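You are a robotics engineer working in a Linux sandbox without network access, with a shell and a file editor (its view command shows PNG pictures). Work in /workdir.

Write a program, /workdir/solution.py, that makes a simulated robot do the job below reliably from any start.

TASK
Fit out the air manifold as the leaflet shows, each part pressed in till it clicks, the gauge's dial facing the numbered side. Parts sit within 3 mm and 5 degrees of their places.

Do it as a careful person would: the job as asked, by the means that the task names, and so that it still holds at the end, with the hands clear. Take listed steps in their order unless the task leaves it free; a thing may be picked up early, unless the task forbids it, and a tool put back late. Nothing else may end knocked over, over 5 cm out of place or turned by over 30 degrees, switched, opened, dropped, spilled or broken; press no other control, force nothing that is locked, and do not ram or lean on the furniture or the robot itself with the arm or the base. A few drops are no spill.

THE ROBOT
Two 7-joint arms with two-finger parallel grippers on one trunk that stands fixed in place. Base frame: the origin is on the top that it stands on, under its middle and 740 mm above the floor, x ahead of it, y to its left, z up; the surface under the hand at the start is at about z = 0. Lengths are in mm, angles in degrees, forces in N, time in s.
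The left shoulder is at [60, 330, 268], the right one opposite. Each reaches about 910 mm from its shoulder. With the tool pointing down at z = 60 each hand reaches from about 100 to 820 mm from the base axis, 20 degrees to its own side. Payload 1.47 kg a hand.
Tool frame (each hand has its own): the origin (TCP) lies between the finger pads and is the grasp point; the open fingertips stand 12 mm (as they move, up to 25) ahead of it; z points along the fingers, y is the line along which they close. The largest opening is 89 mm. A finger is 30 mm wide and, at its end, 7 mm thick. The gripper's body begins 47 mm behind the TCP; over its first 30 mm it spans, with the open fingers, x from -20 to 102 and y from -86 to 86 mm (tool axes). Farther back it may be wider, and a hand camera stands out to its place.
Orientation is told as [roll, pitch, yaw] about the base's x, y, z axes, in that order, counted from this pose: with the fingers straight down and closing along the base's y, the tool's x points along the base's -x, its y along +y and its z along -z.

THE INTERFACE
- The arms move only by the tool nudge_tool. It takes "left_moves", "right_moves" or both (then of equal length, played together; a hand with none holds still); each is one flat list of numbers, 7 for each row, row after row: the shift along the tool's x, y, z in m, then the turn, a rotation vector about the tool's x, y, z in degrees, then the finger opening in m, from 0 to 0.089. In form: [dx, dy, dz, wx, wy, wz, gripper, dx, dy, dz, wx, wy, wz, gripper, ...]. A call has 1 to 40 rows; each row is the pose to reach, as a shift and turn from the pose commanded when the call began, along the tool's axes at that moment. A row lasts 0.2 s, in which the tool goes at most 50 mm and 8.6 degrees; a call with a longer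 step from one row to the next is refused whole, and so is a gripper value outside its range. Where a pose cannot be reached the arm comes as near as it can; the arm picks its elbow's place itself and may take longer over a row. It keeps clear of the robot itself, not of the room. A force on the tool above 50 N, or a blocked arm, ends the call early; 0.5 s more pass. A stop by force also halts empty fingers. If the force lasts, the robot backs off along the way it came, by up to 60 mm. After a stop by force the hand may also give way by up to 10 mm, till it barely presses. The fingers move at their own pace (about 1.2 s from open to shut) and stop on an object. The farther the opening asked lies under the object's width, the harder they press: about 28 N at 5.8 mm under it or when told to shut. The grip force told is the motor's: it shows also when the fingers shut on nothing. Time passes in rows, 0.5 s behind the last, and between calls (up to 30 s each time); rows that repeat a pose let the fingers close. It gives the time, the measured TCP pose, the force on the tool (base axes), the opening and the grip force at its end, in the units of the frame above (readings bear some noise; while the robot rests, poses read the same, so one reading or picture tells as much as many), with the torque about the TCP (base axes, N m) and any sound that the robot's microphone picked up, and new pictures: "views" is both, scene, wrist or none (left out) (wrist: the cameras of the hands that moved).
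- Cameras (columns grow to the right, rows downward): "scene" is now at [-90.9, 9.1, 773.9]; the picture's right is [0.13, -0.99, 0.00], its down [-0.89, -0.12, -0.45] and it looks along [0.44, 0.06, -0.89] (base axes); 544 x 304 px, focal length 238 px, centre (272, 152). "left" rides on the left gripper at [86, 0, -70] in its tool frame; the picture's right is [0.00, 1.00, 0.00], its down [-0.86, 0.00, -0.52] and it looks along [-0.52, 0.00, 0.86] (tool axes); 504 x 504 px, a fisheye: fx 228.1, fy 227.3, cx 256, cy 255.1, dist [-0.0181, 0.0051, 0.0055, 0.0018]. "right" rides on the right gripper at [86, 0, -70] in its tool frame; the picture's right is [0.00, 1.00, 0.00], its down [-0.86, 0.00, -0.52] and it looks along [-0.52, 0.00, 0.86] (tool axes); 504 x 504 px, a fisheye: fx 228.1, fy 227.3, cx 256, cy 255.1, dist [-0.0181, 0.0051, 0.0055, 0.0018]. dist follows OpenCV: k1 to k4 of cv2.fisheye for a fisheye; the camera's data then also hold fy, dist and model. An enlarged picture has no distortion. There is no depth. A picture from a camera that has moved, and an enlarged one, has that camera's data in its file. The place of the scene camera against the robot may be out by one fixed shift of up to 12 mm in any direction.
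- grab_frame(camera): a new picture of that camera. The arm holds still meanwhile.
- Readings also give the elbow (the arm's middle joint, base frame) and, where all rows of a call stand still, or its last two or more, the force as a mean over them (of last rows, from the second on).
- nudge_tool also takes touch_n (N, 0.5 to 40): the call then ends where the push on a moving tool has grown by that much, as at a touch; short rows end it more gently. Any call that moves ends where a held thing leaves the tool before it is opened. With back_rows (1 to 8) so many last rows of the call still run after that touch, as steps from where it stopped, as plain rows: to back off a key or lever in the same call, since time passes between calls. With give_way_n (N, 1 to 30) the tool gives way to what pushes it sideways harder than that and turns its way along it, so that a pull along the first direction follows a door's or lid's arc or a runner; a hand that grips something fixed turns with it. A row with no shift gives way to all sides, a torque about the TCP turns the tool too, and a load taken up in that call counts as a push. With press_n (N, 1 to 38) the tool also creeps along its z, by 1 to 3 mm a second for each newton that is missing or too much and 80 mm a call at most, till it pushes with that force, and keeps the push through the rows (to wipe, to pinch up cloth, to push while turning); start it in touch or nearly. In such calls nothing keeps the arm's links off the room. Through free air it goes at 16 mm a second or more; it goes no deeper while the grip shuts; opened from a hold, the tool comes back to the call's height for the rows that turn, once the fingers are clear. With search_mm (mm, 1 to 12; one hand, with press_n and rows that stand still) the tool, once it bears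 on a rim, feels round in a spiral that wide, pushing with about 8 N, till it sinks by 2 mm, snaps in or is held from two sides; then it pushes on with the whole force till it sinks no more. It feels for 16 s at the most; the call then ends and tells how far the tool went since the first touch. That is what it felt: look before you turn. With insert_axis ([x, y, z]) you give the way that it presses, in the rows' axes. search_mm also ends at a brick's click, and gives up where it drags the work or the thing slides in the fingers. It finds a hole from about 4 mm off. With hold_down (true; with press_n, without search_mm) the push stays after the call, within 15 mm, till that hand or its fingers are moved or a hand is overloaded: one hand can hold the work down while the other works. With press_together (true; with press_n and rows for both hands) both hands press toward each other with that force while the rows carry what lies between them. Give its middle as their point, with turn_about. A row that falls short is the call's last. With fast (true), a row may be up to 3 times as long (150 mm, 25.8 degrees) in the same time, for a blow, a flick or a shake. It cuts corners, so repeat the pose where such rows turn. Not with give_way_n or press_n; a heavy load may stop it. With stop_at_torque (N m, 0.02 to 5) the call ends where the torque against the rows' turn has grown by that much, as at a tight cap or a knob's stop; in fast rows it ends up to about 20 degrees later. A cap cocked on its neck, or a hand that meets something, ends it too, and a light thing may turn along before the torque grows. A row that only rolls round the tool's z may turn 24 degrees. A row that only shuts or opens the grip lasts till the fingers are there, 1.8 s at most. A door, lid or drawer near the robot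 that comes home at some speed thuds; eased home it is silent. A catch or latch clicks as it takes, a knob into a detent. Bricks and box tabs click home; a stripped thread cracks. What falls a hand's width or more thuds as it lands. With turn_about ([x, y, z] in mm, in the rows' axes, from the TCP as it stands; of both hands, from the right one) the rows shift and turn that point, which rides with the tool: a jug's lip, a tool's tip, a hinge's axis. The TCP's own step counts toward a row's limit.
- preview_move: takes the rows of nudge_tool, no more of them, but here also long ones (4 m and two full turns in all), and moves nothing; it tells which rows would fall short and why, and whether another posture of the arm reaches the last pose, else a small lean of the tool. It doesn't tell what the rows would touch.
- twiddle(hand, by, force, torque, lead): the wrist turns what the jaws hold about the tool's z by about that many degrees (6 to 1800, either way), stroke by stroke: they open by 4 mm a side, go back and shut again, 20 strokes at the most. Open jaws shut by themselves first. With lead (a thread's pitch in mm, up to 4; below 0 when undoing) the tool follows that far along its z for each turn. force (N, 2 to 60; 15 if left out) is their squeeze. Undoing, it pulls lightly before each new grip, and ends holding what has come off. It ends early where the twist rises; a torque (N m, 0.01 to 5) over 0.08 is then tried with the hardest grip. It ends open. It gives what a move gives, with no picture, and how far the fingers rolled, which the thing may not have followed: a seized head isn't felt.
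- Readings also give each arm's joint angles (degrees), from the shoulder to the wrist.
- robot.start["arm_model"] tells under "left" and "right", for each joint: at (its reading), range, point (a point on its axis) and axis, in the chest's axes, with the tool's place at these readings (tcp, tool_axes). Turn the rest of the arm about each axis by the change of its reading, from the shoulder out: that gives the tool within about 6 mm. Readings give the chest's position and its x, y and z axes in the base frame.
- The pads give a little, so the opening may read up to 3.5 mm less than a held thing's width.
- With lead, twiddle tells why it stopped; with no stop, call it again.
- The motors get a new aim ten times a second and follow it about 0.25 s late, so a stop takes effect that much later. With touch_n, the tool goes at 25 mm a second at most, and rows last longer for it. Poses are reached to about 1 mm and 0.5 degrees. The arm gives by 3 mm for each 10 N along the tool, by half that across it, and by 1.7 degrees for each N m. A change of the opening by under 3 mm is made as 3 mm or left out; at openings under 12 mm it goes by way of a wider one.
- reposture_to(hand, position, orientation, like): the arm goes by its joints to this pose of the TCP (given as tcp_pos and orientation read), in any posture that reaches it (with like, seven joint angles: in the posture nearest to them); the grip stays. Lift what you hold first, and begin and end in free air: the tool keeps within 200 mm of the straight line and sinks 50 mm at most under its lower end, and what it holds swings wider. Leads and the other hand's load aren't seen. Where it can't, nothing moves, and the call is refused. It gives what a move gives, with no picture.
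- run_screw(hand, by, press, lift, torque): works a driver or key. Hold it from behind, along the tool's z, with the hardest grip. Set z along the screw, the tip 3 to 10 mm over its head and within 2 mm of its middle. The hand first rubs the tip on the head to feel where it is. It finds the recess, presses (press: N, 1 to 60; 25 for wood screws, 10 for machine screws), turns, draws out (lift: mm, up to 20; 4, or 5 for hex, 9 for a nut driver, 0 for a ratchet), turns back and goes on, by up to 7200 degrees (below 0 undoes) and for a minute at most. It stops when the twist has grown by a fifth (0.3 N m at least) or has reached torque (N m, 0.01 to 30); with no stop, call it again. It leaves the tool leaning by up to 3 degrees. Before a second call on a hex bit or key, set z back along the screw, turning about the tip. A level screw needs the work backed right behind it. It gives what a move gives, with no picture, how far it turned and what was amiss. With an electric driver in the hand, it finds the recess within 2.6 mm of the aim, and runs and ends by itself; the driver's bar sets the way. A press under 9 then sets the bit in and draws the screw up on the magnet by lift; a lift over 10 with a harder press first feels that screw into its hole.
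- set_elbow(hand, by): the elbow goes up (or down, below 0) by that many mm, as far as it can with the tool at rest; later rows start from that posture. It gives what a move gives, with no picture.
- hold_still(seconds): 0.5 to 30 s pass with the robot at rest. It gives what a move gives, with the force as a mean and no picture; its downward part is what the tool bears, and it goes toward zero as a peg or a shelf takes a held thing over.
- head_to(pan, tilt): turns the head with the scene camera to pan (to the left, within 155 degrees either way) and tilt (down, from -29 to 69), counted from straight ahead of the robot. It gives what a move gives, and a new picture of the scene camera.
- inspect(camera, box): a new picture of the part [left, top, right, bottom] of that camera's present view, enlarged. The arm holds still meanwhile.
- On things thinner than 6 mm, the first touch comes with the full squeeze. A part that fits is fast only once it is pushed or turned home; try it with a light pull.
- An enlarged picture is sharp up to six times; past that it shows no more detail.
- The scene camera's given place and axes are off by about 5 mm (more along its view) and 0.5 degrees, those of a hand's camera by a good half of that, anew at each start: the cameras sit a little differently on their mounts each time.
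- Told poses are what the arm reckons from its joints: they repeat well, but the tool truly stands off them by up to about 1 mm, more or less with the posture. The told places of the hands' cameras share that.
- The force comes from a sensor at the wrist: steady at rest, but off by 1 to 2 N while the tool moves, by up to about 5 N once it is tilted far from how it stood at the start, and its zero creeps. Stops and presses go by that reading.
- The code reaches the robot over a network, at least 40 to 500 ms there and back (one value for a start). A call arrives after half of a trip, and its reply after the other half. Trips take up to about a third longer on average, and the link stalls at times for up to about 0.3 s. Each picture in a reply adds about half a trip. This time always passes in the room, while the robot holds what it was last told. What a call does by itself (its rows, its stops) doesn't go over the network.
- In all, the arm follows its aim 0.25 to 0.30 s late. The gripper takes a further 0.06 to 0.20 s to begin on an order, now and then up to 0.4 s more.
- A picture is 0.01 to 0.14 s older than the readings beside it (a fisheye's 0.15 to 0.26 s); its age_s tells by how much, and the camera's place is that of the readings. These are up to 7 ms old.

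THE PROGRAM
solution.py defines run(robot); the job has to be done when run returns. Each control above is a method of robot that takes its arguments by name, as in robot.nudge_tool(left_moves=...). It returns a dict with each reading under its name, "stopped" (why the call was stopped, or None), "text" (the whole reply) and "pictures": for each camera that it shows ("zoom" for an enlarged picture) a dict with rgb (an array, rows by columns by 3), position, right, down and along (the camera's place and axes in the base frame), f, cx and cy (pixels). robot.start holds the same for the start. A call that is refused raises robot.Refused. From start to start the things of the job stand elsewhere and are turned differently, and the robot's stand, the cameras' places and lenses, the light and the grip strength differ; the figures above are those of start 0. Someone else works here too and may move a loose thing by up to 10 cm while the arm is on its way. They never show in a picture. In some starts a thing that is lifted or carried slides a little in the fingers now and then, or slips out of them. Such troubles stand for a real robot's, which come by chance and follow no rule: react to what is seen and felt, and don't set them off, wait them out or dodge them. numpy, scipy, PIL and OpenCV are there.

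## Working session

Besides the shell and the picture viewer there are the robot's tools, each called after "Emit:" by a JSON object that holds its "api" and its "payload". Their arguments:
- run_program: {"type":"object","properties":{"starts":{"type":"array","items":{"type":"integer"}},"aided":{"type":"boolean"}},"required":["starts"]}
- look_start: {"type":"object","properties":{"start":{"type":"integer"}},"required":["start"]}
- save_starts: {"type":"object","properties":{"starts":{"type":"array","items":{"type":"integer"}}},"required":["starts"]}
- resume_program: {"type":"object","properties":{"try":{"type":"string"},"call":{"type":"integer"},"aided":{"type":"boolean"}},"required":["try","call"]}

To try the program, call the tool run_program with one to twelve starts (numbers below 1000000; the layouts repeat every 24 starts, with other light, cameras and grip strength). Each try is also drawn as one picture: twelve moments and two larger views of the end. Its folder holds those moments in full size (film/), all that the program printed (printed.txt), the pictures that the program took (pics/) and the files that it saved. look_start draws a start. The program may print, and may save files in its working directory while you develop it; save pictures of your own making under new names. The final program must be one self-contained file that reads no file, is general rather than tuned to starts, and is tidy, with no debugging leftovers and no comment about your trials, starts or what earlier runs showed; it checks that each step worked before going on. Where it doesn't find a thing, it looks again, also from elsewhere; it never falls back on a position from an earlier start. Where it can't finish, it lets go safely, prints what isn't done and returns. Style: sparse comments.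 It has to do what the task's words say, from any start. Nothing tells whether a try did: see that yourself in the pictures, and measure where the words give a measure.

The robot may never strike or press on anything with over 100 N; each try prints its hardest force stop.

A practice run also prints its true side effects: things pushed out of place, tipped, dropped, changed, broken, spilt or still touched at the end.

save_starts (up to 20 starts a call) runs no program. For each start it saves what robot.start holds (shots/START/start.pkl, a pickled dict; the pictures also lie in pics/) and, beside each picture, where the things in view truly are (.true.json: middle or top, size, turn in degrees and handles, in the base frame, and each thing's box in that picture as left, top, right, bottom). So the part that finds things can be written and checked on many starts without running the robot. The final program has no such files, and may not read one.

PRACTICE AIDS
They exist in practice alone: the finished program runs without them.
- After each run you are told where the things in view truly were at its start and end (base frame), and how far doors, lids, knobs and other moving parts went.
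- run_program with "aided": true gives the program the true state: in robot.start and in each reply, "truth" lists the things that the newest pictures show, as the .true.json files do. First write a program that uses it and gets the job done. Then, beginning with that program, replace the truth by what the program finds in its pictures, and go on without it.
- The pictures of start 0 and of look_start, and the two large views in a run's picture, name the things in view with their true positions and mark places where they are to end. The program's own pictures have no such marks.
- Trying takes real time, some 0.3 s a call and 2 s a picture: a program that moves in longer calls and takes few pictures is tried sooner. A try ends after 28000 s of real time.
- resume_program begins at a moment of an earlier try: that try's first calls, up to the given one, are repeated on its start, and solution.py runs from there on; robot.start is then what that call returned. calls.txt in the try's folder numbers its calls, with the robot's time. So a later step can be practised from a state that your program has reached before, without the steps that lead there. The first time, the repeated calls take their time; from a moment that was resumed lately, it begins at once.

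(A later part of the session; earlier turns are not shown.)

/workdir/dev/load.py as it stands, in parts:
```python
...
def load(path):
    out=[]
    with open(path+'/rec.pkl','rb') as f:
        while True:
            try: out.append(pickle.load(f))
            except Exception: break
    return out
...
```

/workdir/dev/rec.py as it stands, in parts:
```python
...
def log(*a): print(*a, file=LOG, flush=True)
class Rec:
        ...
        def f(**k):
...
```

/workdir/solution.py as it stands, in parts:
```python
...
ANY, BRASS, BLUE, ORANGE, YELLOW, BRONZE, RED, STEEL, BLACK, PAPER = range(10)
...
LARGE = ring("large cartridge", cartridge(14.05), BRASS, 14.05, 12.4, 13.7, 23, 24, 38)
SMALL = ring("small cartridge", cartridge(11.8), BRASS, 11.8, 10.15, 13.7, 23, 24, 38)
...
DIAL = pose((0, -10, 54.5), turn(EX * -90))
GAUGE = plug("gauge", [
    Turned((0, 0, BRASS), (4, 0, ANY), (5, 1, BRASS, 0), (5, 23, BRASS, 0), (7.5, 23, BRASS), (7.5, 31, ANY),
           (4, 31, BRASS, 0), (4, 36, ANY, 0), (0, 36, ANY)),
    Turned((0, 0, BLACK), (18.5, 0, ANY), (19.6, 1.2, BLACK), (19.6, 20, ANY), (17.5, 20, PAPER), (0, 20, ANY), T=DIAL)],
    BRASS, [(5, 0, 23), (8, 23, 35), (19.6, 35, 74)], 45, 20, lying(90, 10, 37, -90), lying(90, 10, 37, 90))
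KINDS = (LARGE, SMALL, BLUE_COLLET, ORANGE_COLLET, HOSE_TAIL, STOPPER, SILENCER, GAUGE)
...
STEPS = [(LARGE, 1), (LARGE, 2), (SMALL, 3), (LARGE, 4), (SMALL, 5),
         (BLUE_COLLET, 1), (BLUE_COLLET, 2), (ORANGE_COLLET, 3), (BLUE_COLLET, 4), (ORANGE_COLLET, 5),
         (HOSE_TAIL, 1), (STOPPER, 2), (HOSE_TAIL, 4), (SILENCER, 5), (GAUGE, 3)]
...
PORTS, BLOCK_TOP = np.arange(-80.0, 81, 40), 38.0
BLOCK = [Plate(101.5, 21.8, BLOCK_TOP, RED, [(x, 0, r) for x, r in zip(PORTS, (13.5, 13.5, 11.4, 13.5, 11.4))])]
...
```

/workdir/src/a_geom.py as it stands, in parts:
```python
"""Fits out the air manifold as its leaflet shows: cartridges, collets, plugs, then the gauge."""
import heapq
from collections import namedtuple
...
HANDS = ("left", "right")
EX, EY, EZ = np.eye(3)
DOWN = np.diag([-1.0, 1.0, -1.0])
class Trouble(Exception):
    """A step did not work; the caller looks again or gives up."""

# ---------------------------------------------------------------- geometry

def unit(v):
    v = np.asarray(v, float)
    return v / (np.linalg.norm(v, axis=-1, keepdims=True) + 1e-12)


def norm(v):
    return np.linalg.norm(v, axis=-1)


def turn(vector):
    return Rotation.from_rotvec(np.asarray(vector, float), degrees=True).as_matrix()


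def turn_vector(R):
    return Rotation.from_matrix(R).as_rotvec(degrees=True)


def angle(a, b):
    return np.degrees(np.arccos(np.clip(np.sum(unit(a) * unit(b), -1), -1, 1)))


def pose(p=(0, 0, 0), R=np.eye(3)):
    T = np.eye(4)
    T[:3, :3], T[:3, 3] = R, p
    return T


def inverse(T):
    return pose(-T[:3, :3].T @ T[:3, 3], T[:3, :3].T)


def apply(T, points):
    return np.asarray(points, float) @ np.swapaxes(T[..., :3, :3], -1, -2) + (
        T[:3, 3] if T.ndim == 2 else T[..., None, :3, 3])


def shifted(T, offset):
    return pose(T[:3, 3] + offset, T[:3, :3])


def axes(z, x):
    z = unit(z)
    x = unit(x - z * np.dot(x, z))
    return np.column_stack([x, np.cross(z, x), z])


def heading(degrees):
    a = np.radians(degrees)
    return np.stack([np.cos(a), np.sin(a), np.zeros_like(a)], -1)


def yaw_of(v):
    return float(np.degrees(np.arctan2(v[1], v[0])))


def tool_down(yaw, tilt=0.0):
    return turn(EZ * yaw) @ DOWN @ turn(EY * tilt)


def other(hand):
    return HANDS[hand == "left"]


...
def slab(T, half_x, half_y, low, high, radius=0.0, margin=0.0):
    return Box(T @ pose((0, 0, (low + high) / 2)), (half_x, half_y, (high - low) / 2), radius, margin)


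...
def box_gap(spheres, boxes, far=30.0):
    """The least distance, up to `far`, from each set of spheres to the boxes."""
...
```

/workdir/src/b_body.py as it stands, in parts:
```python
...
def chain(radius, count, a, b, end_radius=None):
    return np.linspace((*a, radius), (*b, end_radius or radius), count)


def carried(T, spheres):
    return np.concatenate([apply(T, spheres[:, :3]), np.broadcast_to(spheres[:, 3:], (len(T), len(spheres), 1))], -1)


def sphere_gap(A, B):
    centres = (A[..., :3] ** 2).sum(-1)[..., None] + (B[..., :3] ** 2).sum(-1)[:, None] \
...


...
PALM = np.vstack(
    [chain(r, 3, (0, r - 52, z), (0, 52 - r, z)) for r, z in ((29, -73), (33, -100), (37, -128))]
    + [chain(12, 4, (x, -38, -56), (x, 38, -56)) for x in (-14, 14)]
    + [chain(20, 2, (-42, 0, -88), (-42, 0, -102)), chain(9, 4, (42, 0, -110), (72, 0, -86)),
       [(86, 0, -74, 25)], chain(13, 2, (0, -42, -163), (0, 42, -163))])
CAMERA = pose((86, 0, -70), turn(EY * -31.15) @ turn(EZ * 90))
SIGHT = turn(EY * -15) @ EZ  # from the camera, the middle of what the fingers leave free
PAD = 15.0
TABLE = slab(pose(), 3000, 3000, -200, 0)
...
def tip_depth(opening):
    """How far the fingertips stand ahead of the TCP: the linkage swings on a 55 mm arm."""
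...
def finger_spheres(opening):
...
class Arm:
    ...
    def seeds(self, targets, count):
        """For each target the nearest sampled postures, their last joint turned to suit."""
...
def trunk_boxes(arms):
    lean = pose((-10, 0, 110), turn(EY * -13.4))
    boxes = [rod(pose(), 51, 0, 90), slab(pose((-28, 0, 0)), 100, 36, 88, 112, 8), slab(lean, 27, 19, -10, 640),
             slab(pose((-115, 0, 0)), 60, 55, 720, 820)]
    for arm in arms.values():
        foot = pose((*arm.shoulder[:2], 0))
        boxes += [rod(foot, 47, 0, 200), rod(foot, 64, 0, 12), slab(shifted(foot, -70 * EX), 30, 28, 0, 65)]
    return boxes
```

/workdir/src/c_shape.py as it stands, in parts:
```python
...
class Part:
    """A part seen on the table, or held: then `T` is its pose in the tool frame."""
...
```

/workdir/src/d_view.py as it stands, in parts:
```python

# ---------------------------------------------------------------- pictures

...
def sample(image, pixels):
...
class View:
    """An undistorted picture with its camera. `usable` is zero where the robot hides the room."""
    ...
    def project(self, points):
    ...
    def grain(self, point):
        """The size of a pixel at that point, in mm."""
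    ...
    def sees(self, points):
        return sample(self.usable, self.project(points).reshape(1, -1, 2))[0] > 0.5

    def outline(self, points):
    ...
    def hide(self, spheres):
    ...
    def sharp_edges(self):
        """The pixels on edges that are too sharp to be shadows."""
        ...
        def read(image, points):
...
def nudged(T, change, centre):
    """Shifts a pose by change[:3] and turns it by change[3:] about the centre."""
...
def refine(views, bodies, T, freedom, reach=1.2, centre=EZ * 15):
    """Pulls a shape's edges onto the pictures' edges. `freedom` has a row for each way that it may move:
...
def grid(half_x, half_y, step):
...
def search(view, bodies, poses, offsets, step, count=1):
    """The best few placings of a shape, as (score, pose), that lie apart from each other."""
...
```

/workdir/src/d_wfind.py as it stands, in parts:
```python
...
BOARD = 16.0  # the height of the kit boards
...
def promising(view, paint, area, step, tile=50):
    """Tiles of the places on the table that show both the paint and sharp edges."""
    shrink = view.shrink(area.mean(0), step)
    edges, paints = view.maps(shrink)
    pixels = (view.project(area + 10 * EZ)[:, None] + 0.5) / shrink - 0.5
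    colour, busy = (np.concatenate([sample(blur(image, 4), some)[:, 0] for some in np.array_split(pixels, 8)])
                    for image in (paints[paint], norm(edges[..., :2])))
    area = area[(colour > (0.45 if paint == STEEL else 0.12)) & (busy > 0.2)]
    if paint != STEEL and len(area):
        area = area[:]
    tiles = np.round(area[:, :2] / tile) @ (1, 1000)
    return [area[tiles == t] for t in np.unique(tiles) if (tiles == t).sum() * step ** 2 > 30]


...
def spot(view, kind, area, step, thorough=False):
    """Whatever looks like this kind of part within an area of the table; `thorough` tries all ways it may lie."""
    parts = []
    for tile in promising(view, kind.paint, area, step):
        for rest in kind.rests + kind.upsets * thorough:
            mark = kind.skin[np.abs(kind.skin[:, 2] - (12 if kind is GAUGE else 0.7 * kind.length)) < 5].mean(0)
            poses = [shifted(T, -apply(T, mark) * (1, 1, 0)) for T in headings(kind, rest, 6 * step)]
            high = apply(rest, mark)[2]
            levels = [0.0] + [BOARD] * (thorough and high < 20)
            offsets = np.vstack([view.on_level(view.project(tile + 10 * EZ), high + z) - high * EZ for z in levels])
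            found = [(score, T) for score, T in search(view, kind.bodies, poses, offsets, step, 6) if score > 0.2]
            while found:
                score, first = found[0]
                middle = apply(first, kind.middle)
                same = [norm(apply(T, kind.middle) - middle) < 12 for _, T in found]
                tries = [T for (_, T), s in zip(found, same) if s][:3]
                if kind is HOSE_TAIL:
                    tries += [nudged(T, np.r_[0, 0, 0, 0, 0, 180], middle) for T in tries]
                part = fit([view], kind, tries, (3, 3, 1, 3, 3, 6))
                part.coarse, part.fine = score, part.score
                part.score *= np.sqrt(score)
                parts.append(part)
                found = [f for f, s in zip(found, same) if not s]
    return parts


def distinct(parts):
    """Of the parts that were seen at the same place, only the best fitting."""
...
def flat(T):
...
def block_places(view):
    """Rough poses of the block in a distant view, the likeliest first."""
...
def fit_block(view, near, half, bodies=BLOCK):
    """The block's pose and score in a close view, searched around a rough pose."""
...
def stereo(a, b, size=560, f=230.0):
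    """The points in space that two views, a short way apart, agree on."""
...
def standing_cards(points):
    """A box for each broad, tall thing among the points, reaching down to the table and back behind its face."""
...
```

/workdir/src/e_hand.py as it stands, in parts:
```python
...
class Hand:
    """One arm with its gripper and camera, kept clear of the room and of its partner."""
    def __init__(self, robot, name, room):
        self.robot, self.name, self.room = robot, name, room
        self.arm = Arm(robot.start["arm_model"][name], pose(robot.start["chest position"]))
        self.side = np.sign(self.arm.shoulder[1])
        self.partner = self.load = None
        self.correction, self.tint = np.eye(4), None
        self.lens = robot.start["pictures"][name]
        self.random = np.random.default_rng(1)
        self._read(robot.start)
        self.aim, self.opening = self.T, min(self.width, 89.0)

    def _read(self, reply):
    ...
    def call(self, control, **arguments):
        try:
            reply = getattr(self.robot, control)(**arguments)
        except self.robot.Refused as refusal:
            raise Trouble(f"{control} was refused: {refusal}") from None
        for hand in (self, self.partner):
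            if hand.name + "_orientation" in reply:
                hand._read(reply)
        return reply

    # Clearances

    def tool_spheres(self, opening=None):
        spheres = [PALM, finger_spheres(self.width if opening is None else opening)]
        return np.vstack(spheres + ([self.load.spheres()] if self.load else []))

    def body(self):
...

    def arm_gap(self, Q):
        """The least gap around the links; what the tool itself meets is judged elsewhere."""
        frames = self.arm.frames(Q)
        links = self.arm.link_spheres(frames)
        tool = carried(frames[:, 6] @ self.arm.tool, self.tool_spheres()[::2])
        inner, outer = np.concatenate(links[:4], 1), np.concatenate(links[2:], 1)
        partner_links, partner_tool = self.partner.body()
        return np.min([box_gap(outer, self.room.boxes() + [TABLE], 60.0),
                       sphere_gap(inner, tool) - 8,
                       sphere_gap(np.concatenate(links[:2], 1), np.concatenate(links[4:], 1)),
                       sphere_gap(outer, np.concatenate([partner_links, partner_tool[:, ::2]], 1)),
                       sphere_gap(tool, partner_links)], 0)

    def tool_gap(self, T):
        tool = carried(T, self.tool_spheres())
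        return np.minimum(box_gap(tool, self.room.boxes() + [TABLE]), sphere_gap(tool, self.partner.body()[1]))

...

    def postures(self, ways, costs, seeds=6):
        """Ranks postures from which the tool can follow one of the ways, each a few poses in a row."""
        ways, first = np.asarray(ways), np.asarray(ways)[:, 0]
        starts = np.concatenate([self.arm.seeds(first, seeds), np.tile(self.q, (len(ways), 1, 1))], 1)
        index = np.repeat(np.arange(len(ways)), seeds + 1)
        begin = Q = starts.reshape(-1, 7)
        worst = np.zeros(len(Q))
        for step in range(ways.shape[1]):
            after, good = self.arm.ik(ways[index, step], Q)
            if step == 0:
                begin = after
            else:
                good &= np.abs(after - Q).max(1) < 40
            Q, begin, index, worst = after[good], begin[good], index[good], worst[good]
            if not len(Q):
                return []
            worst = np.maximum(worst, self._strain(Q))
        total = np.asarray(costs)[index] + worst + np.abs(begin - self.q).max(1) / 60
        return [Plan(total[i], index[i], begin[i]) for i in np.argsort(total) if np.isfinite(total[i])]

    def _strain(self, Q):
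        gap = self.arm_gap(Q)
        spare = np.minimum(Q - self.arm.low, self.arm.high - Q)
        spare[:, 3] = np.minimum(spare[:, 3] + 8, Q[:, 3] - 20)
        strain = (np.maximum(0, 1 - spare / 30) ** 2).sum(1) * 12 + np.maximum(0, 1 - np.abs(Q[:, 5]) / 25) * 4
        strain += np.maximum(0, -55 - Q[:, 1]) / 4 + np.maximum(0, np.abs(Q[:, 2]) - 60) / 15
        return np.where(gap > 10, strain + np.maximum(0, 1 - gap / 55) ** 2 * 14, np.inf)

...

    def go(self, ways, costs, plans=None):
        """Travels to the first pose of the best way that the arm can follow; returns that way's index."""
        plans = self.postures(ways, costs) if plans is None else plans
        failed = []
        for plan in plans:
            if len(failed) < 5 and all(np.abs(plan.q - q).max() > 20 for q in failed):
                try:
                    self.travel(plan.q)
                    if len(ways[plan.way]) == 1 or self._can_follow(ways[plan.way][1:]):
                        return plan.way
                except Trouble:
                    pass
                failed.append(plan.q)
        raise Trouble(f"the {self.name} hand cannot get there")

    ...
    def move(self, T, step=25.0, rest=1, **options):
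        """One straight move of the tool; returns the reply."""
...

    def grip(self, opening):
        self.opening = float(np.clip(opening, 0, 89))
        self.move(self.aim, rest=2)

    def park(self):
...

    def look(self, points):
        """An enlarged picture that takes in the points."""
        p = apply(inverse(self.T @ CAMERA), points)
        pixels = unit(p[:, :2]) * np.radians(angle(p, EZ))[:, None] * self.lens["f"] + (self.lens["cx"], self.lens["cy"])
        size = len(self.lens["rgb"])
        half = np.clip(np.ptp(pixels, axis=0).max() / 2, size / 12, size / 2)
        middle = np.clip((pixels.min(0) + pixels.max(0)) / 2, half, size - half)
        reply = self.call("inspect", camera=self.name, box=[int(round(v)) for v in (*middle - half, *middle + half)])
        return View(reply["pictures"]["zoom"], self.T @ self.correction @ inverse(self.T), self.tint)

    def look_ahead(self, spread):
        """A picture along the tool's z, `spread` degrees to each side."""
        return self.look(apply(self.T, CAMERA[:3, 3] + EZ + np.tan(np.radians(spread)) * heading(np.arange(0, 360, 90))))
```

```bash
cd /workdir && python3 - <<'E'
s=open('src/d_wfind.py').read()
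s=s.replace('''    if paint != STEEL and len(area):
        area = area[:]
''','').replace("part.coarse, part.fine = score, part.score\n","part.coarse, part.fine = score, part.score  #DEV\n")
open('src/d_wfind.py','w').write(s)
s=open('src/e_hand.py').read()
s=s.replace('''    def arm_gap(self, Q):
''','''    def arm_gap(self, Q, alone=False):
''')
s=s.replace('''        partner_links, partner_tool = self.partner.body()
        return np.min([box_gap(outer, self.room.boxes() + [TABLE], 60.0),
                       sphere_gap(inner, tool) - 8,
                       sphere_gap(np.concatenate(links[:2], 1), np.concatenate(links[4:], 1)),
                       sphere_gap(outer, np.concatenate([partner_links, partner_tool[:, ::2]], 1)),
                       sphere_gap(tool, partner_links)], 0)
''','''        gaps = [box_gap(outer, self.room.boxes(), 60.0), sphere_gap(inner, tool) - 8,
                sphere_gap(np.concatenate(links[:2], 1), np.concatenate(links[4:], 1))]
        if not alone:
            partner_links, partner_tool = self.partner.body()
            gaps += [sphere_gap(outer, np.concatenate([partner_links, partner_tool[:, ::2]], 1)),
                     sphere_gap(tool, partner_links)]
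        return np.min(gaps, 0)
''')
s=s.replace("box_gap(tool, self.room.boxes() + [TABLE])","box_gap(tool, self.room.boxes())")
s=s.replace("def postures(self, ways, costs, seeds=6):","def postures(self, ways, costs, alone=False, seeds=6):")
s=s.replace('''        ways, first = np.asarray(ways), np.asarray(ways)[:, 0]
        starts = np.concatenate([self.arm.seeds(first, seeds),''','''        if not len(ways):
            return []
        ways = np.asarray(ways)
        starts = np.concatenate([self.arm.seeds(ways[:, 0], seeds),''')
s=s.replace("self._strain(Q))","self._strain(Q, alone))").replace("def _strain(self, Q):\n        gap = self.arm_gap(Q)","def _strain(self, Q, alone):\n        gap = self.arm_gap(Q, alone)")
s=s.replace('''    def go(self, ways, costs, plans=None):''','''    def go(self, ways, costs):''').replace('''        plans = self.postures(ways, costs) if plans is None else plans
        failed = []
        for plan in plans:''','''        failed = []
        for plan in self.postures(ways, costs):''')
s=s.replace('''                except Trouble:
                    pass
''','''                except Lost:
                    raise
                except Trouble as trouble:
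                    log("   go:", trouble)  #DEV
                    pass
''')
s=s.replace('''                hand._read(reply)
        return reply
''','''                hand._read(reply)
        self.clicked |= any(line.startswith("heard") and ("snap" in line or "click" in line)
                            for line in reply["text"].splitlines())
        for hand in (self, self.partner):
            if hand.load and hand.width < hand.opening + 1.5:
                hand.aim = hand.T
                raise Lost(f"the {hand.load.kind.name} slipped out of the {hand.name} hand")
        return reply
''')
s=s.replace("self.partner = self.load = None\n","self.partner = self.load = None\n        self.clicked = False\n")
s=s.replace('''    def grip(self, opening):
        self.opening = float(np.clip(opening, 0, 89))
        self.move(self.aim, rest=2)
''','''    def slide(self, T):
        """A straight move that has to arrive."""
        if self.move(T)["stopped"] or norm(self.T[:3, 3] - T[:3, 3]) > 4:
            raise Trouble(f"the {self.name} hand was held up")

    def settle(self, T):
        """Slides to the pose and takes out what the arm missed it by."""
        self.slide(T)
        for _ in range(3):
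            miss = T[:3, 3] - self.T[:3, 3]
            log("   settle", miss)  #DEV
            if norm(miss[:2]) > 0.35:
                self.slide(shifted(self.aim, miss))
            else:
                break

    def feel(self, T, force):
        """Moves towards the pose till it touches something; returns how far it stopped short."""
        way = unit(T[:3, 3] - self.T[:3, 3])
        self.move(T, step=4.0, touch_n=force)
        return float((T[:3, 3] - self.T[:3, 3]) @ way)

    def press(self, force, rows=4):
        """Pushes straight down, giving way to the sides."""
        reply = self.call("nudge_tool", **{self.name + "_moves": [0, 0, 0, 0, 0, 0, self.opening / 1000] * rows},
                          press_n=force, give_way_n=1, insert_axis=(-self.T[2, :3]).tolist())
        self.aim = self.T
        log("   press", force, self.T[:3, 3], self.force, self.clicked)  #DEV
        return reply

    def grip(self, opening):
        opening = float(np.clip(opening, 0, 89))
        rows = 2 + int(abs(opening - self.width) / 20)
        self.opening = opening
        self.move(self.aim, rest=rows)

    def take(self, kind, T, width):
        """Closes on a part that lies at this pose between the fingers."""
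        self.grip(width - 7)
        log("   take", kind.name, width, self.width, self.force)  #DEV
        if not width - 4.5 < self.width < width + 2.5:
            raise Trouble(f"the {kind.name} is not between the fingers")
        self.load = Part(kind, centred(kind, inverse(self.T) @ T, self.width))

    def let_go(self, gap=3.5):
        self.load = None
        self.grip(self.width + 1 + 2 * gap)
''')
s=s.replace('''    def look(self, points):
        """An enlarged picture that takes in the points."""
        p = apply(inverse(self.T @ CAMERA), points)
''','''    def look(self, middle, half):
        """An enlarged picture that takes in `half` mm on all sides of a place."""
        middle = apply(inverse(self.T @ CAMERA), middle)
        p = middle + half * heading(np.arange(0, 360, 45)) @ axes(middle, EX).T
''')
a=s.index('    def look_ahead')
s=s[:a].rstrip()+'\n'
s=s.replace('''        return View(reply["pictures"]["zoom"], self.T @ self.correction @ inverse(self.T), self.tint)
''','''        return View(reply["pictures"]["zoom"], self.T @ self.correction @ inverse(self.T), self.tint)

    def mask(self, view):
        """Marks what the robot itself hides in a view."""
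        for hand in (self, self.partner):
            links, tool = hand.body()
            view.hide(links[0])
            if hand is not self:
                view.hide(tool[0] + (0, 0, 0, 6))
        for finger in np.split(finger_spheres(self.width), 2):
            corners = finger[:, None, :3] + (finger[:, None, 3:] + 2) * np.vstack([np.eye(3), -np.eye(3)])
            view.usable[view.outline(apply(self.T, corners.reshape(-1, 3)))] = 0
        view.usable[view.outline(apply(self.T, [(x, y, -45) for x in (-30, 26) for y in (-60, 60)]))] = 0
        return view
''')
open('src/e_hand.py','w').write(s)
s=open('src/a_geom.py').read()
s=s.replace('''

# ---------------------------------------------------------------- geometry''','''

class Lost(Trouble):
    """A held part is gone from the fingers."""


# ---------------------------------------------------------------- geometry''')
s=s.replace('''def other(hand):
    return HANDS[hand == "left"]
''','''def swing(a, b):
    """The shortest turn from one direction to another."""
    return turn(unit(np.cross(a, b)) * angle(a, b))
''')
open('src/a_geom.py','w').write(s)
E
cat > src/d_xroom.py <<'E'


# ---------------------------------------------------------------- what is known of the room

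class Room:
    CORNER = np.array([-150.0, -800.0, 0.0])

    def __init__(self):
        self.trunk, self.fitted, self.loose = [], [], []
        self.cards = [slab(pose((1000, 0, 0)), 520, 2000, 0, 160), slab(pose((1000, 0, 0)), 470, 2000, 0, 280)]
        self.block = self.middle = None
        self.clutter = np.ones((900, 2000), bool)  # the table in 1 mm cells: not known to be bare

    def port(self, number, height):
        """The pose of a part in a port; a gauge so placed faces the numbered side."""
        return self.block @ pose((PORTS[number - 1], 0, height), turn(EZ * 180))

    def block_bodies(self):
        bodies = list(BLOCK)
        for kind, number in self.fitted:
            for body in kind.bodies:
                bodies.append(copy.copy(body))
                bodies[-1].T = inverse(self.block) @ self.port(number, kind.seat) @ body.T
        return bodies

    def fixtures(self):
        y = self.middle or 0.0
        walls = [slab(pose((0, side * (max(520, side * y + 600) + 500), 0)), 2000, 500, 0, 2000) for side in (1, -1)]
        boxes = self.trunk + self.cards + walls + [slab(pose((1210, 0, 0)), 500, 2000, 0, 2000)]
        if self.block is not None:
            boxes += [slab(self.block, 102, 22.5, 0, BLOCK_TOP), slab(self.block, 102, 36, 0, 5),
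                      slab(self.block @ pose((-104, 0, 0)), 5, 9, 0, 28)]
        return boxes + [box for kind, number in self.fitted for box in kind.boxes(self.port(number, kind.seat))]

    def things(self, but=None):
        parts = [part for part in self.loose if part is not but and part.score > 0.45]
        return self.fixtures() + [box for part in parts for box in part.kind.boxes(part.T)]

    def boxes(self):
        """What a travelling arm stays out of: the known things, and a layer for all the others."""
        if self.middle is None:
            return self.fixtures() + [slab(pose(), 2000, 2000, -200, 115)]
        beside = [slab(pose((0, self.middle + side * 1430, 0)), 2000, 1000, 0, 115) for side in (1, -1)]
        return self.things() + beside + [slab(pose(), 2000, 2000, -200, 55)]

    def area(self, view, middle, half, step):
        """The places around a point where the view could show a loose part."""
        area = grid(half, half, step) + middle * (1, 1, 0)
        ground = np.c_[area + 9 * EZ, np.zeros(len(area))]
        free = box_gap(ground[:, None], self.fixtures(), 5.0) > 1
        area = area[free & (area[:, 0] > -60)]
        return area[view.sees(area + 9 * EZ)] if len(area) else area

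    def note_clutter(self, view, middle, half, but=None):
        edges = view.sharp_edges()
        if but:
            for radius, low, high in but.kind.solids:
                skin = but.kind.skin[(but.kind.skin[:, 2] > low - 0.5) & (but.kind.skin[:, 2] < high + 0.5)]
                edges[view.outline((apply(but.T, skin)[:, None] + 2.5 * heading(np.arange(0, 360, 45))).reshape(-1, 3))] = 0
        cells = np.round(grid(half, half, 1) + middle * (1, 1, 0) - self.CORNER)
        cells = cells[((cells[:, :2] >= 0) & (cells[:, :2] < self.clutter.shape)).all(1)]
        cells = cells[view.sees(cells + self.CORNER + 9 * EZ)]
        column, row = view.project(cells + self.CORNER + 9 * EZ).round().astype(int).T
        width = max(1, int(round(0.8 / view.grain(middle))))
        self.clutter[tuple(cells[:, :2].astype(int).T)] = cv2.dilate(edges.astype("u1"), np.ones((width, width)))[row, column]

    def elbow_room(self, points):
        """How far each point is, seen from above, from anything that lies on the table."""
        free = cv2.distanceTransform((~self.clutter).astype("u1"), cv2.DIST_L2, 5)
        cells = np.clip(np.round(points - self.CORNER)[..., :2], 0, np.subtract(free.shape, 1)).astype(int)
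        return free[cells[..., 0], cells[..., 1]]


# ---------------------------------------------------------------- grasps

# `use` is "head" for a hold that can insert the part, "stem" for one that can hand it over, else "move".
Grasp = namedtuple("Grasp", "T width opening use cost")


def centred(kind, T, width):
    """A part's pose in the tool frame once the pads have closed on it."""
    axis = T[:3, 2]
    if abs(axis[1]) > 0.8:
        return shifted(T, -apply(T, kind.middle)[1] * EY)
    held = np.array([0, 0, tip_depth(width) - 6])
    pivot = T[:3, 3] + axis * np.clip((held - T[:3, 3]) @ axis, 0, kind.length)
    R = swing(axis, axis * (1, 0, 1))
    if kind is GAUGE and abs(T[1, 1]) > 0.8:
        R = swing(R @ T[:3, 1], EY * np.sign(T[1, 1])) @ R
    elif kind is GAUGE and width > 30:
        pivot, R = apply(T @ DIAL, 10 * EZ), np.eye(3)
    return pose(pivot * (1, 0, 1) + R @ (T[:3, 3] - pivot), R @ T[:3, :3])


def grasp_at(tip, R, width, use, cost, floor=2.0):
    """Grasps with the middle of the fingertips at `tip`, raised to keep their corners off the table."""
    grasps = []
    for gap, extra in ((5.0, 0.0), (2.5, 1.5)):
        sag = PAD * abs(R[2, 0]) + (width / 2 + gap + 7) * abs(R[2, 1])
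        raised = tip + EZ * max(0.0, floor + sag - tip[2])
        grasps.append(Grasp(pose(raised - tip_depth(width) * R[:, 2], R), width, width + 2 * gap, use, cost + extra))
    return grasps


def end_grasps(part):
    """Holds along the axis of a part that stands on one of its ends."""
    kind, T = part.kind, part.T
    upright = T[2, 2] > 0
    depth, width = (kind.hold, kind.width) if upright else (min(kind.neck - 2, 15), 2 * kind.solids[0][0])
    down = -T[:3, 2] * np.sign(T[2, 2])
    rolls = (0, 180) if kind is GAUGE else range(0, 360, 15)
    grasps = []
    for roll in rolls:
        R = axes(down, T[:3, :3] @ heading(roll))
        for aside, tilt, higher in ((0, 0, 0), (4, 0, 0), (-4, 0, 0), (9, 0, 0), (-9, 0, 0), (0, 0, 3.5),
                                    (0, 15, 0), (0, -15, 0), (-5, 30, 0), (5, -30, 0)):
            use = ("head" if upright else "stem") if abs(aside) < 5 and not tilt and angle(down, -EZ) < 8 else "move"
            tip = apply(T, EZ * depth) + aside * R[:, 0] - higher * down
            grasps += grasp_at(tip, R @ turn(EY * tilt), width, use, abs(aside) / 2 + abs(tilt) / 6 + 2 * higher)
    return grasps


def side_grasps(part):
    """Holds from above on a part that lies on its side."""
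    kind, T = part.kind, part.T
    (stem, _, neck), (head, shoulder, length) = kind.solids[0], kind.solids[-1]
    thickest = max(r for r, _, _ in kind.solids)
    reach = min(neck - 4, kind.hold - 4)
    holds = [(reach - PAD, 0, 2 * stem, "stem", 0), (reach - PAD - 5, 0, 2 * stem, "stem", 3)]
    if kind is GAUGE:
        holds += [(54.5, yaw, 39.2, "move", 0) for yaw in range(-45, 46, 15)]
    else:
        holds += [(length / 2, 0, 2 * thickest, "move", 0), (length + 3, 0, 2 * head, "move", 2)]
        holds += [(length / 2, 90, length, "move", 3)]
    grasps = []
    for height, yaw, width, use, cost in holds:
        middle = apply(T, EZ * height)
        for flip in (0, 180):
            level = axes(-EZ, heading(yaw_of(T[:3, 2]) + yaw + flip))
            for tilt, lean, aside in ((0, 0, 0), (12, 0, 0), (-12, 0, 0), (0, 14, 0), (0, -14, 0), (0, 0, 9), (0, 0, -9)):
                R = level @ turn(EY * tilt) @ turn(EX * lean)
                if not aside or yaw == 90 or width > 30:
                    deep = apply(T, EZ * np.clip(height, 0, length))[2] - middle[2] - (2.5 if width > 30 else 6.5)
                    tip = middle - deep * R[:, 2] + aside * R[:, 0]
                    grasps += grasp_at(tip, R, width, use, cost + abs(tilt) / 4 + abs(lean) / 3 + abs(aside) / 4)
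    return grasps


def free_grasps(part, room, seen):
    """The grasps that keep clear of the room, with what they risk added to their cost."""
    grasps = end_grasps(part) if abs(part.T[2, 2]) > 0.75 else side_grasps(part)
    poses = np.array([g.T for g in grasps])
    fingers = np.array([apply(g.T, finger_spheres(g.opening)[:, :3]) for g in grasps])
    fingers = np.dstack([fingers, np.broadcast_to(finger_spheres(0)[:, 3], fingers.shape[:2])])
    things = room.things(part)
    finger_gap = box_gap(fingers, things, 4.0)
    palm_gap = np.minimum(box_gap(carried(poses, PALM), things + [slab(pose(), 2000, 2000, -200, 30)], 25.0),
                          box_gap(carried(poses @ pose((0, 0, -40)), PALM), things, 25.0))
    risk = np.maximum(0, 1 - finger_gap / 4) * 8 + np.maximum(0, 1 - palm_gap / 25) ** 2 * 12
    if seen:
        swept = np.array([apply(g.T, [(x, y * (g.opening / 2 + 7.5), tip_depth(g.opening))
                                      for x in np.linspace(-14, 14, 11) for y in np.linspace(-1, 1, 17)]) for g in grasps])
        room_left = room.elbow_room(swept) + np.maximum(0, swept[..., 2] - BOARD - 1) * 4
        risk += np.maximum(0, 1 - room_left.min(1) / 4) * 5 + np.minimum((room_left < 1).sum(1), 40) * 1.5
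    for T in part.spoiled:
        risk += 25 * np.exp(-(norm(poses[:, :3, 3] - T[:3, 3]) / 5) ** 2 - (1 - np.abs(poses[:, :3, 1] @ T[:3, 1])) * 25)
    return [g._replace(cost=g.cost + r) for g, r, a, b in zip(grasps, risk, finger_gap, palm_gap) if a > 0 and b > 5]
E
sed -i 's/^import heapq/import copy\nimport heapq/' src/a_geom.py
sed -i '/^TABLE = /d' src/b_body.py
python3 - <<'E'
s=open('/workdir/src/d_view.py').read()
s=s.replace('''        return sample(self.usable, self.project(points).reshape(1, -1, 2))[0] > 0.5
''','''        column, row = np.clip(self.project(points).round(), 0, np.subtract(self.usable.shape[::-1], 1)).astype(int).T
        return self.usable[row, column] > 0.5
''')
open('/workdir/src/d_view.py','w').write(s)
E
cat > src/f_job.py <<'E'


# ---------------------------------------------------------------- the job

TRAVEL_HEIGHT = 78.0  # of the lowest point of a hand or of what it carries


def lifted(hand, T, opening=None):
    """The pose from which the hand comes straight down to this one."""
    spheres = carried(T[None], hand.tool_spheres(opening))
    for rise in range(20, 200, 5):
        if box_gap(spheres + (0, 0, rise, 0), hand.room.boxes())[0] > 18:
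            return shifted(T, EZ * rise)
    return shifted(T, EZ * max(20, TRAVEL_HEIGHT - (spheres[0, :, 2] - spheres[0, :, 3]).min()))


def viewpoints(room, point, distance, leans, tilts=(15, 0, 31)):
    """Tool poses, with costs, that put the camera at this distance from a point, above it or leaning aside."""
    poses, costs = [], []
    for lean, towards in [(lean, towards) for lean in leans for towards in range(0, 360, 60 if lean else 360)]:
        aside = turn(heading(towards) * lean)
        eye = point + distance * aside[:, 2]
        if box_gap(chain(10, 25, eye, point + 30 * EZ)[None], room.trunk)[0] > 0:
            for yaw in range(0, 360, 60 if lean else 30):
                for tilt in tilts[:1] if lean else tilts:
                    R = aside @ tool_down(yaw, tilt)
                    poses.append(pose(eye - R @ CAMERA[:3, 3], R))
                    costs.append(lean / 3 + abs(tilt - tilts[0]) / 12)
    return np.array(poses).reshape(-1, 4, 4), np.array(costs)


class Job:
    def __init__(self, robot):
        self.robot, self.room = robot, Room()
        self.hands = [Hand(robot, name, self.room) for name in HANDS]
        self.hands[0].partner, self.hands[1].partner = self.hands[::-1]
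        self.room.trunk = trunk_boxes([hand.arm for hand in self.hands])
        self.busy = None
        self.reaches = {}
        self.rounds = 0

    def use(self, hand):
        hand.partner.park()
        self.busy = hand

    def visit(self, point, poses, costs, hands=None):
        """Brings one of the hands to one of the poses."""
        nearest = sorted(self.hands, key=lambda h: norm((h.arm.shoulder - point)[:2]) - 100 * (h is self.busy))
        for hand in hands or nearest:
            clear = box_gap(carried(poses, hand.tool_spheres()), self.room.boxes()) > 15 if len(poses) else []
            if hand.postures(poses[clear][:, None], costs[clear], alone=True):
                self.use(hand)
                try:
                    hand.go(poses[clear][:, None], costs[clear])
                    return hand
                except Lost:
                    raise
                except Trouble:
                    continue
        raise Trouble("no hand can look at that place")

    # Getting to know the room

    def prepare(self):
        for hand in self.hands:
            hand.park()
        self.find_block(self.calibrate)
        self.measure_cards()
        self.survey()

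    def find_block(self, examine):
        for pan, tilt in ((0, 62), (25, 55), (-25, 55)):
            for hand in self.hands:
                hand.park()
            view = View(self.hands[0].call("head_to", pan=pan, tilt=tilt)["pictures"]["scene"])
            if pan:
                self.hands[0].call("head_to", pan=0, tilt=62)
            for _, rough in block_places(view)[:2]:
                try:
                    return examine(rough)
                except Trouble as trouble:
                    log("find_block:", trouble)  #DEV
                    continue
        raise Trouble("the manifold block is nowhere to be seen")

    def calibrate(self, rough):
        """Each hand turns about its own axis over the block, which shows how its camera sits."""
        sightings, top = [], apply(rough, BLOCK_TOP * EZ)
        for hand in sorted(self.hands, key=lambda h: -norm(h.arm.shoulder - top)):
            ways, costs = [], []
            for lean in (0, 20, 35):
                aside = turn(np.cross(EZ, unit((hand.arm.shoulder - top) * (1, 1, 0))) * lean)
                for first in range(0, 360, 45):
                    ways.append([pose(top + 200 * aside[:, 2], aside @ tool_down(first + yaw)) for yaw in range(0, 181, 30)])
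                    costs.append(lean / 10)
            self.use(hand)
            tints = []
            for T in ways[hand.go(ways, costs)][::3]:
                hand.slide(T)
                view = hand.look(top, 115)
                seen, score = fit_block(view, rough, 12 if sightings else 35)
                log("calib", hand.name, round(score, 2))  #DEV
                if score > 0.45 and (not sightings or seen[:3, 0] @ rough[:3, 0] > 0):
                    sightings.append((hand.name, hand.T, view, seen))
                    rough = flat(seen)
                elif not sightings:
                    raise Trouble("that is not the block")
                tints.append(view.tint)
            hand.tint = np.median(tints, 0)
        corrections, self.room.block, miss = calibrate(sightings)
        log("calib rms", miss, self.room.block[:3, 3], yaw_of(self.room.block[:3, 0]))  #DEV
        for hand in self.hands:
            hand.correction = corrections.get(hand.name, hand.correction)
        self.room.middle = self.room.block[1, 3]

    def measure_cards(self):
        """Measures the leaflets behind the work from pairs of pictures, so that the hands can go near them."""
        points = []
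        for y in self.room.middle + np.array([330, 0, -330]):
            target = np.array([480, y, 0])
            turns = [turn(EY * -20) @ tool_down(yaw, 15) for yaw in (135, 225, 45, -45, 160, 200, 20, -20)]
            poses = np.array([pose(target - R @ (CAMERA[:3, 3] + 490 * SIGHT), R) for R in turns])
            hand = self.visit(target, poses, np.array([0, 0, 0, 0, 4, 4, 4, 4]))
            views = [hand.mask(hand.look(target, 380))]
            hand.slide(hand.aim @ pose((0, 55 * np.sign(-hand.aim[0, 1]), 0)))
            views.append(hand.mask(hand.look(target, 380)))
            points.append(stereo(*views))
        cards = standing_cards(np.vstack(points))
        log("cards", [(b.T[:3, 3].round(), b.half[0].round()) for b in cards])  #DEV
        if cards:
            self.room.cards = cards + [slab(pose((1115, 0, 0)), 500, 2000, 0, 280)]

    def survey(self, wanted=None, near=None):
        """Looks over the table from above, from other places each time, and stops early at a part that is wanted."""
        room, offset = self.room, ((0, 0), (-60, 110), (45, -110))[self.rounds % 3]
        self.rounds += 1
        places = [np.array([x + offset[0], room.middle + y + offset[1], 0.0])
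                  for x, y in ((390, 240), (140, 240), (140, 0), (390, 0), (390, -240), (140, -240))]
        if near is not None:
            places = [near * (1, 1, 0)] + sorted(places, key=lambda p: norm(p - near))
        for place in places:
            try:
                hand = self.visit(place, *viewpoints(room, place, 420, (0, 15), (15,)))
            except Trouble:
                continue
            view = hand.mask(hand.look(place, 185))
            area = room.area(view, place, 210, 2.0)
            found = [part for kind in ([wanted] if wanted else KINDS) if len(area)
                     for part in spot(view, kind, area, 2.0, thorough=bool(wanted))]
            room.loose = distinct(room.loose + found)
            room.note_clutter(view, place, 170)
            if wanted and any(part.score > 0.55 for part in room.loose if part in found):
                break
        log("survey", [(p.kind.name[:5], *p.middle()[:2].round(), round(p.score, 2)) for p in room.loose if p.score > 0.3])  #DEV

    # Picking up

    def inserts(self, hand, number):
        """Whether the hand reaches a port from straight above."""
        port = self.room.port(number, 130)
        key = (hand.name, *np.round(port[:2, 3] / 15))
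        if key not in self.reaches:
            ways = [[pose(port[:3, 3] + z * EZ, axes(-EZ, side * port[:3, 0])) for z in (40, -65)] for side in (1, -1)]
            self.reaches[key] = any(plan.cost < 14 for plan in hand.postures(ways, [0, 0], alone=True))
        return self.reaches[key]

    def grasp_ways(self, hand, part, number, seen):
        useful = {"head": self.inserts(hand, number), "stem": self.inserts(hand.partner, number), "move": False}
        grasps = [g._replace(cost=g.cost + (0 if useful[g.use] else 14), use=g.use if useful[g.use] else "move")
                  for g in free_grasps(part, self.room, seen)]
        grasps = sorted(grasps, key=lambda g: g.cost)
        grasps = grasps[:50] + grasps[50::max(1, len(grasps) // 60)]
        return grasps, [[lifted(hand, g.T, g.opening), g.T] for g in grasps]

    def grasp_cost(self, hand, part, number, seen):
        grasps, ways = self.grasp_ways(hand, part, number, seen)
        plans = hand.postures(ways, [g.cost for g in grasps], alone=True)
        return plans[0].cost if plans else np.inf

    def examine(self, hand, part):
        """Looks straight down on a part; returns the view, and the part as it now lies."""
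        room, place = self.room, part.middle()
        hand = self.visit(place, *viewpoints(room, place, 225, (0, 12, 24)), [hand, hand.partner])
        view = hand.look(place, 58)
        room.loose.remove(part)
        rivals = [kind for kind in (LARGE, SMALL) if part.kind in (LARGE, SMALL)] or [part.kind]
        for half, thorough in ((30, False), (55, True)):
            area = room.area(view, place, half, 1.2)
            found = distinct([p for kind in rivals if len(area) for p in spot(view, kind, area, 1.2, thorough)])
            log("examine", part.kind.name, [(p.kind.name[:5], p.middle(), round(p.coarse, 2), round(p.fine, 2), round(angle(p.T[:3, 2], EZ))) for p in found[:3]])  #DEV
            found = [p for p in found if p.score > 0.3]
            mine = [p for p in found if p.kind is part.kind]
            if mine and (thorough or mine[0].score > 0.4):
                break
        room.loose = distinct([p for p in room.loose if all(norm(p.middle() - f.middle()) > 10 for f in found)] + found)
        if not mine or mine[0] not in room.loose:
            room.note_clutter(view, place, 55)
            raise Trouble(f"the {part.kind.name} is not where it was seen")
        mine[0].spoiled = part.spoiled
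        room.note_clutter(view, place, 55, mine[0])
        return view, mine[0]

    def pick(self, part, number):
        """Picks a part up; returns the hand and what the hold is good for."""
        hand = min(self.hands, key=lambda h: self.grasp_cost(h, part, number, False) - 2 * (h is self.busy))
        above, part = self.examine(hand, part)
        part.T = straightened(part)
        costs = {h: self.grasp_cost(h, part, number, True) - 4 * (h is self.busy) for h in self.hands}
        hand = min(costs, key=costs.get)
        if not np.isfinite(costs[hand]):
            part.score *= 0.8
            raise Trouble(f"no hand can take the {part.kind.name} where it lies")
        views = [above] * (hand is self.busy)
        self.use(hand)
        grasps, ways = self.grasp_ways(hand, part, number, True)
        index = hand.go(ways, [g.cost for g in grasps])
        grasp, before = grasps[index], part.T
        log("grasp", hand.name, grasp.use, round(grasp.cost, 1), grasp.opening, costs[hand].round(1))  #DEV

        view = hand.look(part.middle(), part.kind.length / 2 + 12)
        ray = unit(above.eye - part.middle())
        offsets = np.vstack([grid(2.4, 2.4, 1.2) + z * ray for z in np.arange(-6, 19, 1.2)])
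        tries = [T for _, T in search(view, part.kind.bodies, [part.T], offsets, 1.2, 3)]
        again = fit(views + [view], part.kind, tries + [part.T], (2, 2, 2, 4, 4, 4))
        log("second", again.middle(), again.middle() - part.middle(), round(again.score, 2), round(angle(again.T[:3, 2], EZ), 1))  #DEV
        if refine([view], part.kind.bodies, again.T, np.eye(6) * 0.1, 0.3)[1] < 0.3:
            raise Trouble(f"the {part.kind.name} has moved")
        part.T = straightened(again)
        turned = turn_vector(part.T[:3, :3] @ before[:3, :3].T)
        moved = part.middle() - apply(before, part.kind.middle)
        target = nudged(grasp.T, np.r_[moved, turned if grasp.use == "head" else turned * EZ], apply(before, part.kind.middle))
        tips = apply(target, finger_spheres(grasp.width)[:, :3])[:, 2].min()
        target = shifted(target, EZ * max(0, 2.3 - tips))

        hand.opening = grasp.opening
        part.spoiled.append(target)
        clear = max(8, apply(part.T, part.kind.skin)[:, 2].max() + 8 - tips, 30 - tips)
        hand.slide(shifted(target, EZ * clear))
        short = hand.feel(target, 5)
        log("   down", short, hand.T[:3, 3] - target[:3, 3], hand.force)  #DEV
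        if short > 2.5:
            raise Trouble(f"the fingers met something beside the {part.kind.name}")
        hand.take(part.kind, part.T, grasp.width)
        self.room.loose.remove(part)
        hand.slide(lifted(hand, hand.aim))
        return hand, grasp.use

    def look_in_hand(self, hand):
        """Finds how the part sits between the fingers now."""
        part, kind = hand.load, hand.load.kind
        T = hand.T @ part.T
        view = hand.look(apply(T, kind.middle), kind.length / 2 + 14)
        x, z, grip = hand.T[:3, 0], hand.T[:3, 2], apply(hand.T, EZ * (tip_depth(hand.width) - 6))
        freedom = np.array([np.r_[0.7 * x, 0, 0, 0], np.r_[z, 0, 0, 0], np.r_[0.4 * hand.T[:3, 1], 0, 0, 0],
                            np.r_[0, 0, 0, 2 * hand.T[:3, 1]], np.r_[0, 0, 0, 0.7 * x], np.r_[0, 0, 0, 0.7 * z]])
        centre = apply(inverse(T), grip)
        same, score = refine([view], kind.bodies, T, freedom, centre=centre)
        poses = [nudged(T, np.r_[0, 0, 0, tilt * hand.T[:3, 1]], grip) for tilt in range(-30, 31, 5)]
        offsets = grid(12, 12, 1.2) @ np.array([x, z, EZ])
        others = [refine([view], kind.bodies, P, 3 * freedom, centre=centre)
                  for _, P in search(view, kind.bodies, poses, offsets, 1.2, 4)]
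        slid, better = max(others, key=lambda f: f[1])
        log("in hand", kind.name, *[(apply(inverse(hand.T) @ P, centre) - apply(part.T, centre), turn_vector(hand.T[:3, :3].T @ P[:3, :3] @ part.T[:3, :3].T), round(q, 2)) for P, q in ((same, score), (slid, better))])  #DEV
        part.T = inverse(hand.T) @ (slid if better > score + 0.06 else same)
        return view

    # Changing the hold

    def hand_over(self, giver):
        """The other hand takes the part by its head, along its axis."""
        taker, kind = giver.partner, giver.load.kind
        self.look_in_hand(giver)
        stations = [(np.array([x, y, z], float), turn(EZ * azimuth) @ np.array([0, taker.side * np.cos(a), np.sin(a)]))
                    for x in (280, 360) for y in (-90, 0, 90) for z in (150, 220) for azimuth in (-25, 0, 25)
                    for a in np.radians((0, 25, 50))]
        ways, costs, chosen = [], [], []
        for point, axis in stations:
            R = swing(giver.load.T[:3, 2], axis)
            for roll in range(0, 360, 30):
                T = pose(R=turn(axis * roll) @ R)
                T = shifted(T, point - apply(T, giver.load.middle()))
                if T[2, 2] < 0.1 and T[0, 2] > -0.45 and T[1, 2] * giver.side < 0.2:
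                    ways.append([T])
                    costs.append((point[2] - 150) / 40 + 2 * T[2, 2])
        ways, costs = np.array(ways), np.array(costs)
        clear = giver.tool_gap(ways[:, 0]) > 18
        ways, costs = ways[clear], costs[clear]
        best = {}
        for plan in giver.postures(ways, costs, seeds=3):
            best.setdefault(plan.way, plan.cost)
        for way in list(best)[:40]:
            offers, risks = self.offers(taker, giver, ways[way, 0])
            plans = taker.postures(offers, risks, alone=True, seeds=3)
            if plans:
                chosen.append((best[way] + plans[0].cost, way))
        if not chosen:
            raise Trouble("the hands cannot meet")
        first = [way for _, way in sorted(chosen)[:3]]
        giver.go(ways[first], np.arange(len(first)) * 3)
        taker.grip(kind.width + 14)
        offers, risks = self.offers(taker, giver, giver.T)
        ready, target = offers[taker.go(offers, risks)]
        log("meet", giver.T[:3, 3], giver.T[:3, 2], target[:3, 2], sorted(chosen)[0])  #DEV

        planned = giver.T @ giver.load.T
        self.look_in_hand(giver)
        T = giver.T @ giver.load.T
        view = taker.look(apply(T, kind.middle), kind.length / 2 + 12)
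        seen = fit([view], kind, [shifted(T, d * taker.T[:3, 1]) for d in (0, -1.3, 1.3)], (0.8, 0.8, 0.8, 1.5, 1.5, 1.5))
        log("taker sees", inverse(taker.T)[:3, :3] @ (seen.middle() - apply(T, kind.middle)), round(seen.score, 2))  #DEV
        T = seen.T if seen.score > 0.3 else T
        target = T @ inverse(planned) @ target
        taker.slide(target @ pose((0, 0, kind.hold - kind.length - 6)))
        short = taker.feel(target, 4)
        log("   in", short, taker.T[:3, 3] - target[:3, 3], taker.force)  #DEV
        if short > 2.5:
            raise Trouble("the hands touched before the part was between the fingers")
        taker.take(kind, T, kind.width)
        giver.let_go(6)
        giver.slide(giver.aim @ pose((0, 0, -60)))
        self.use(taker)
        return taker

    def offers(self, taker, giver, T):
        """The taker's ways to the part's head while the giver's tool is at this pose."""
        kind, held = giver.load.kind, T @ giver.load.T
        across = held[:3, 0] if kind is GAUGE else T[:3, 1]
        opening = kind.width + 14
        ways, risks = [], []
        for roll in (0, 180) if kind is GAUGE else (0, 90, 180, 270):
            R = axes(-held[:3, 2], across) @ turn(EZ * roll)
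            target = pose(apply(held, EZ * kind.hold) - tip_depth(kind.width) * R[:, 2], R)
            way = np.array([target @ pose((0, 0, kind.hold - kind.length - 30)), target])
            spheres = carried(way, taker.tool_spheres(opening))
            gap = min(sphere_gap(spheres, carried(T[None], PALM)).min(), box_gap(spheres, self.room.boxes()).min(),
                      sphere_gap(spheres[:, :len(PALM)], carried(T[None], finger_spheres(giver.width + 13))).min())
            if gap > 8:
                ways.append(way)
                risks.append(max(0, 30 - gap) / 3 + 3 * (roll % 180 > 0))
        return ways, risks

    def put_down(self, hand, number=None):
        """Sets the held part on a bare spot, where it can be taken up in the way that its port needs."""
        room, kind = self.room, hand.load.kind
        self.look_in_hand(hand)
        held = hand.T @ hand.load.T
        rests = kind.rests[:-1] + kind.upsets + [pose()]
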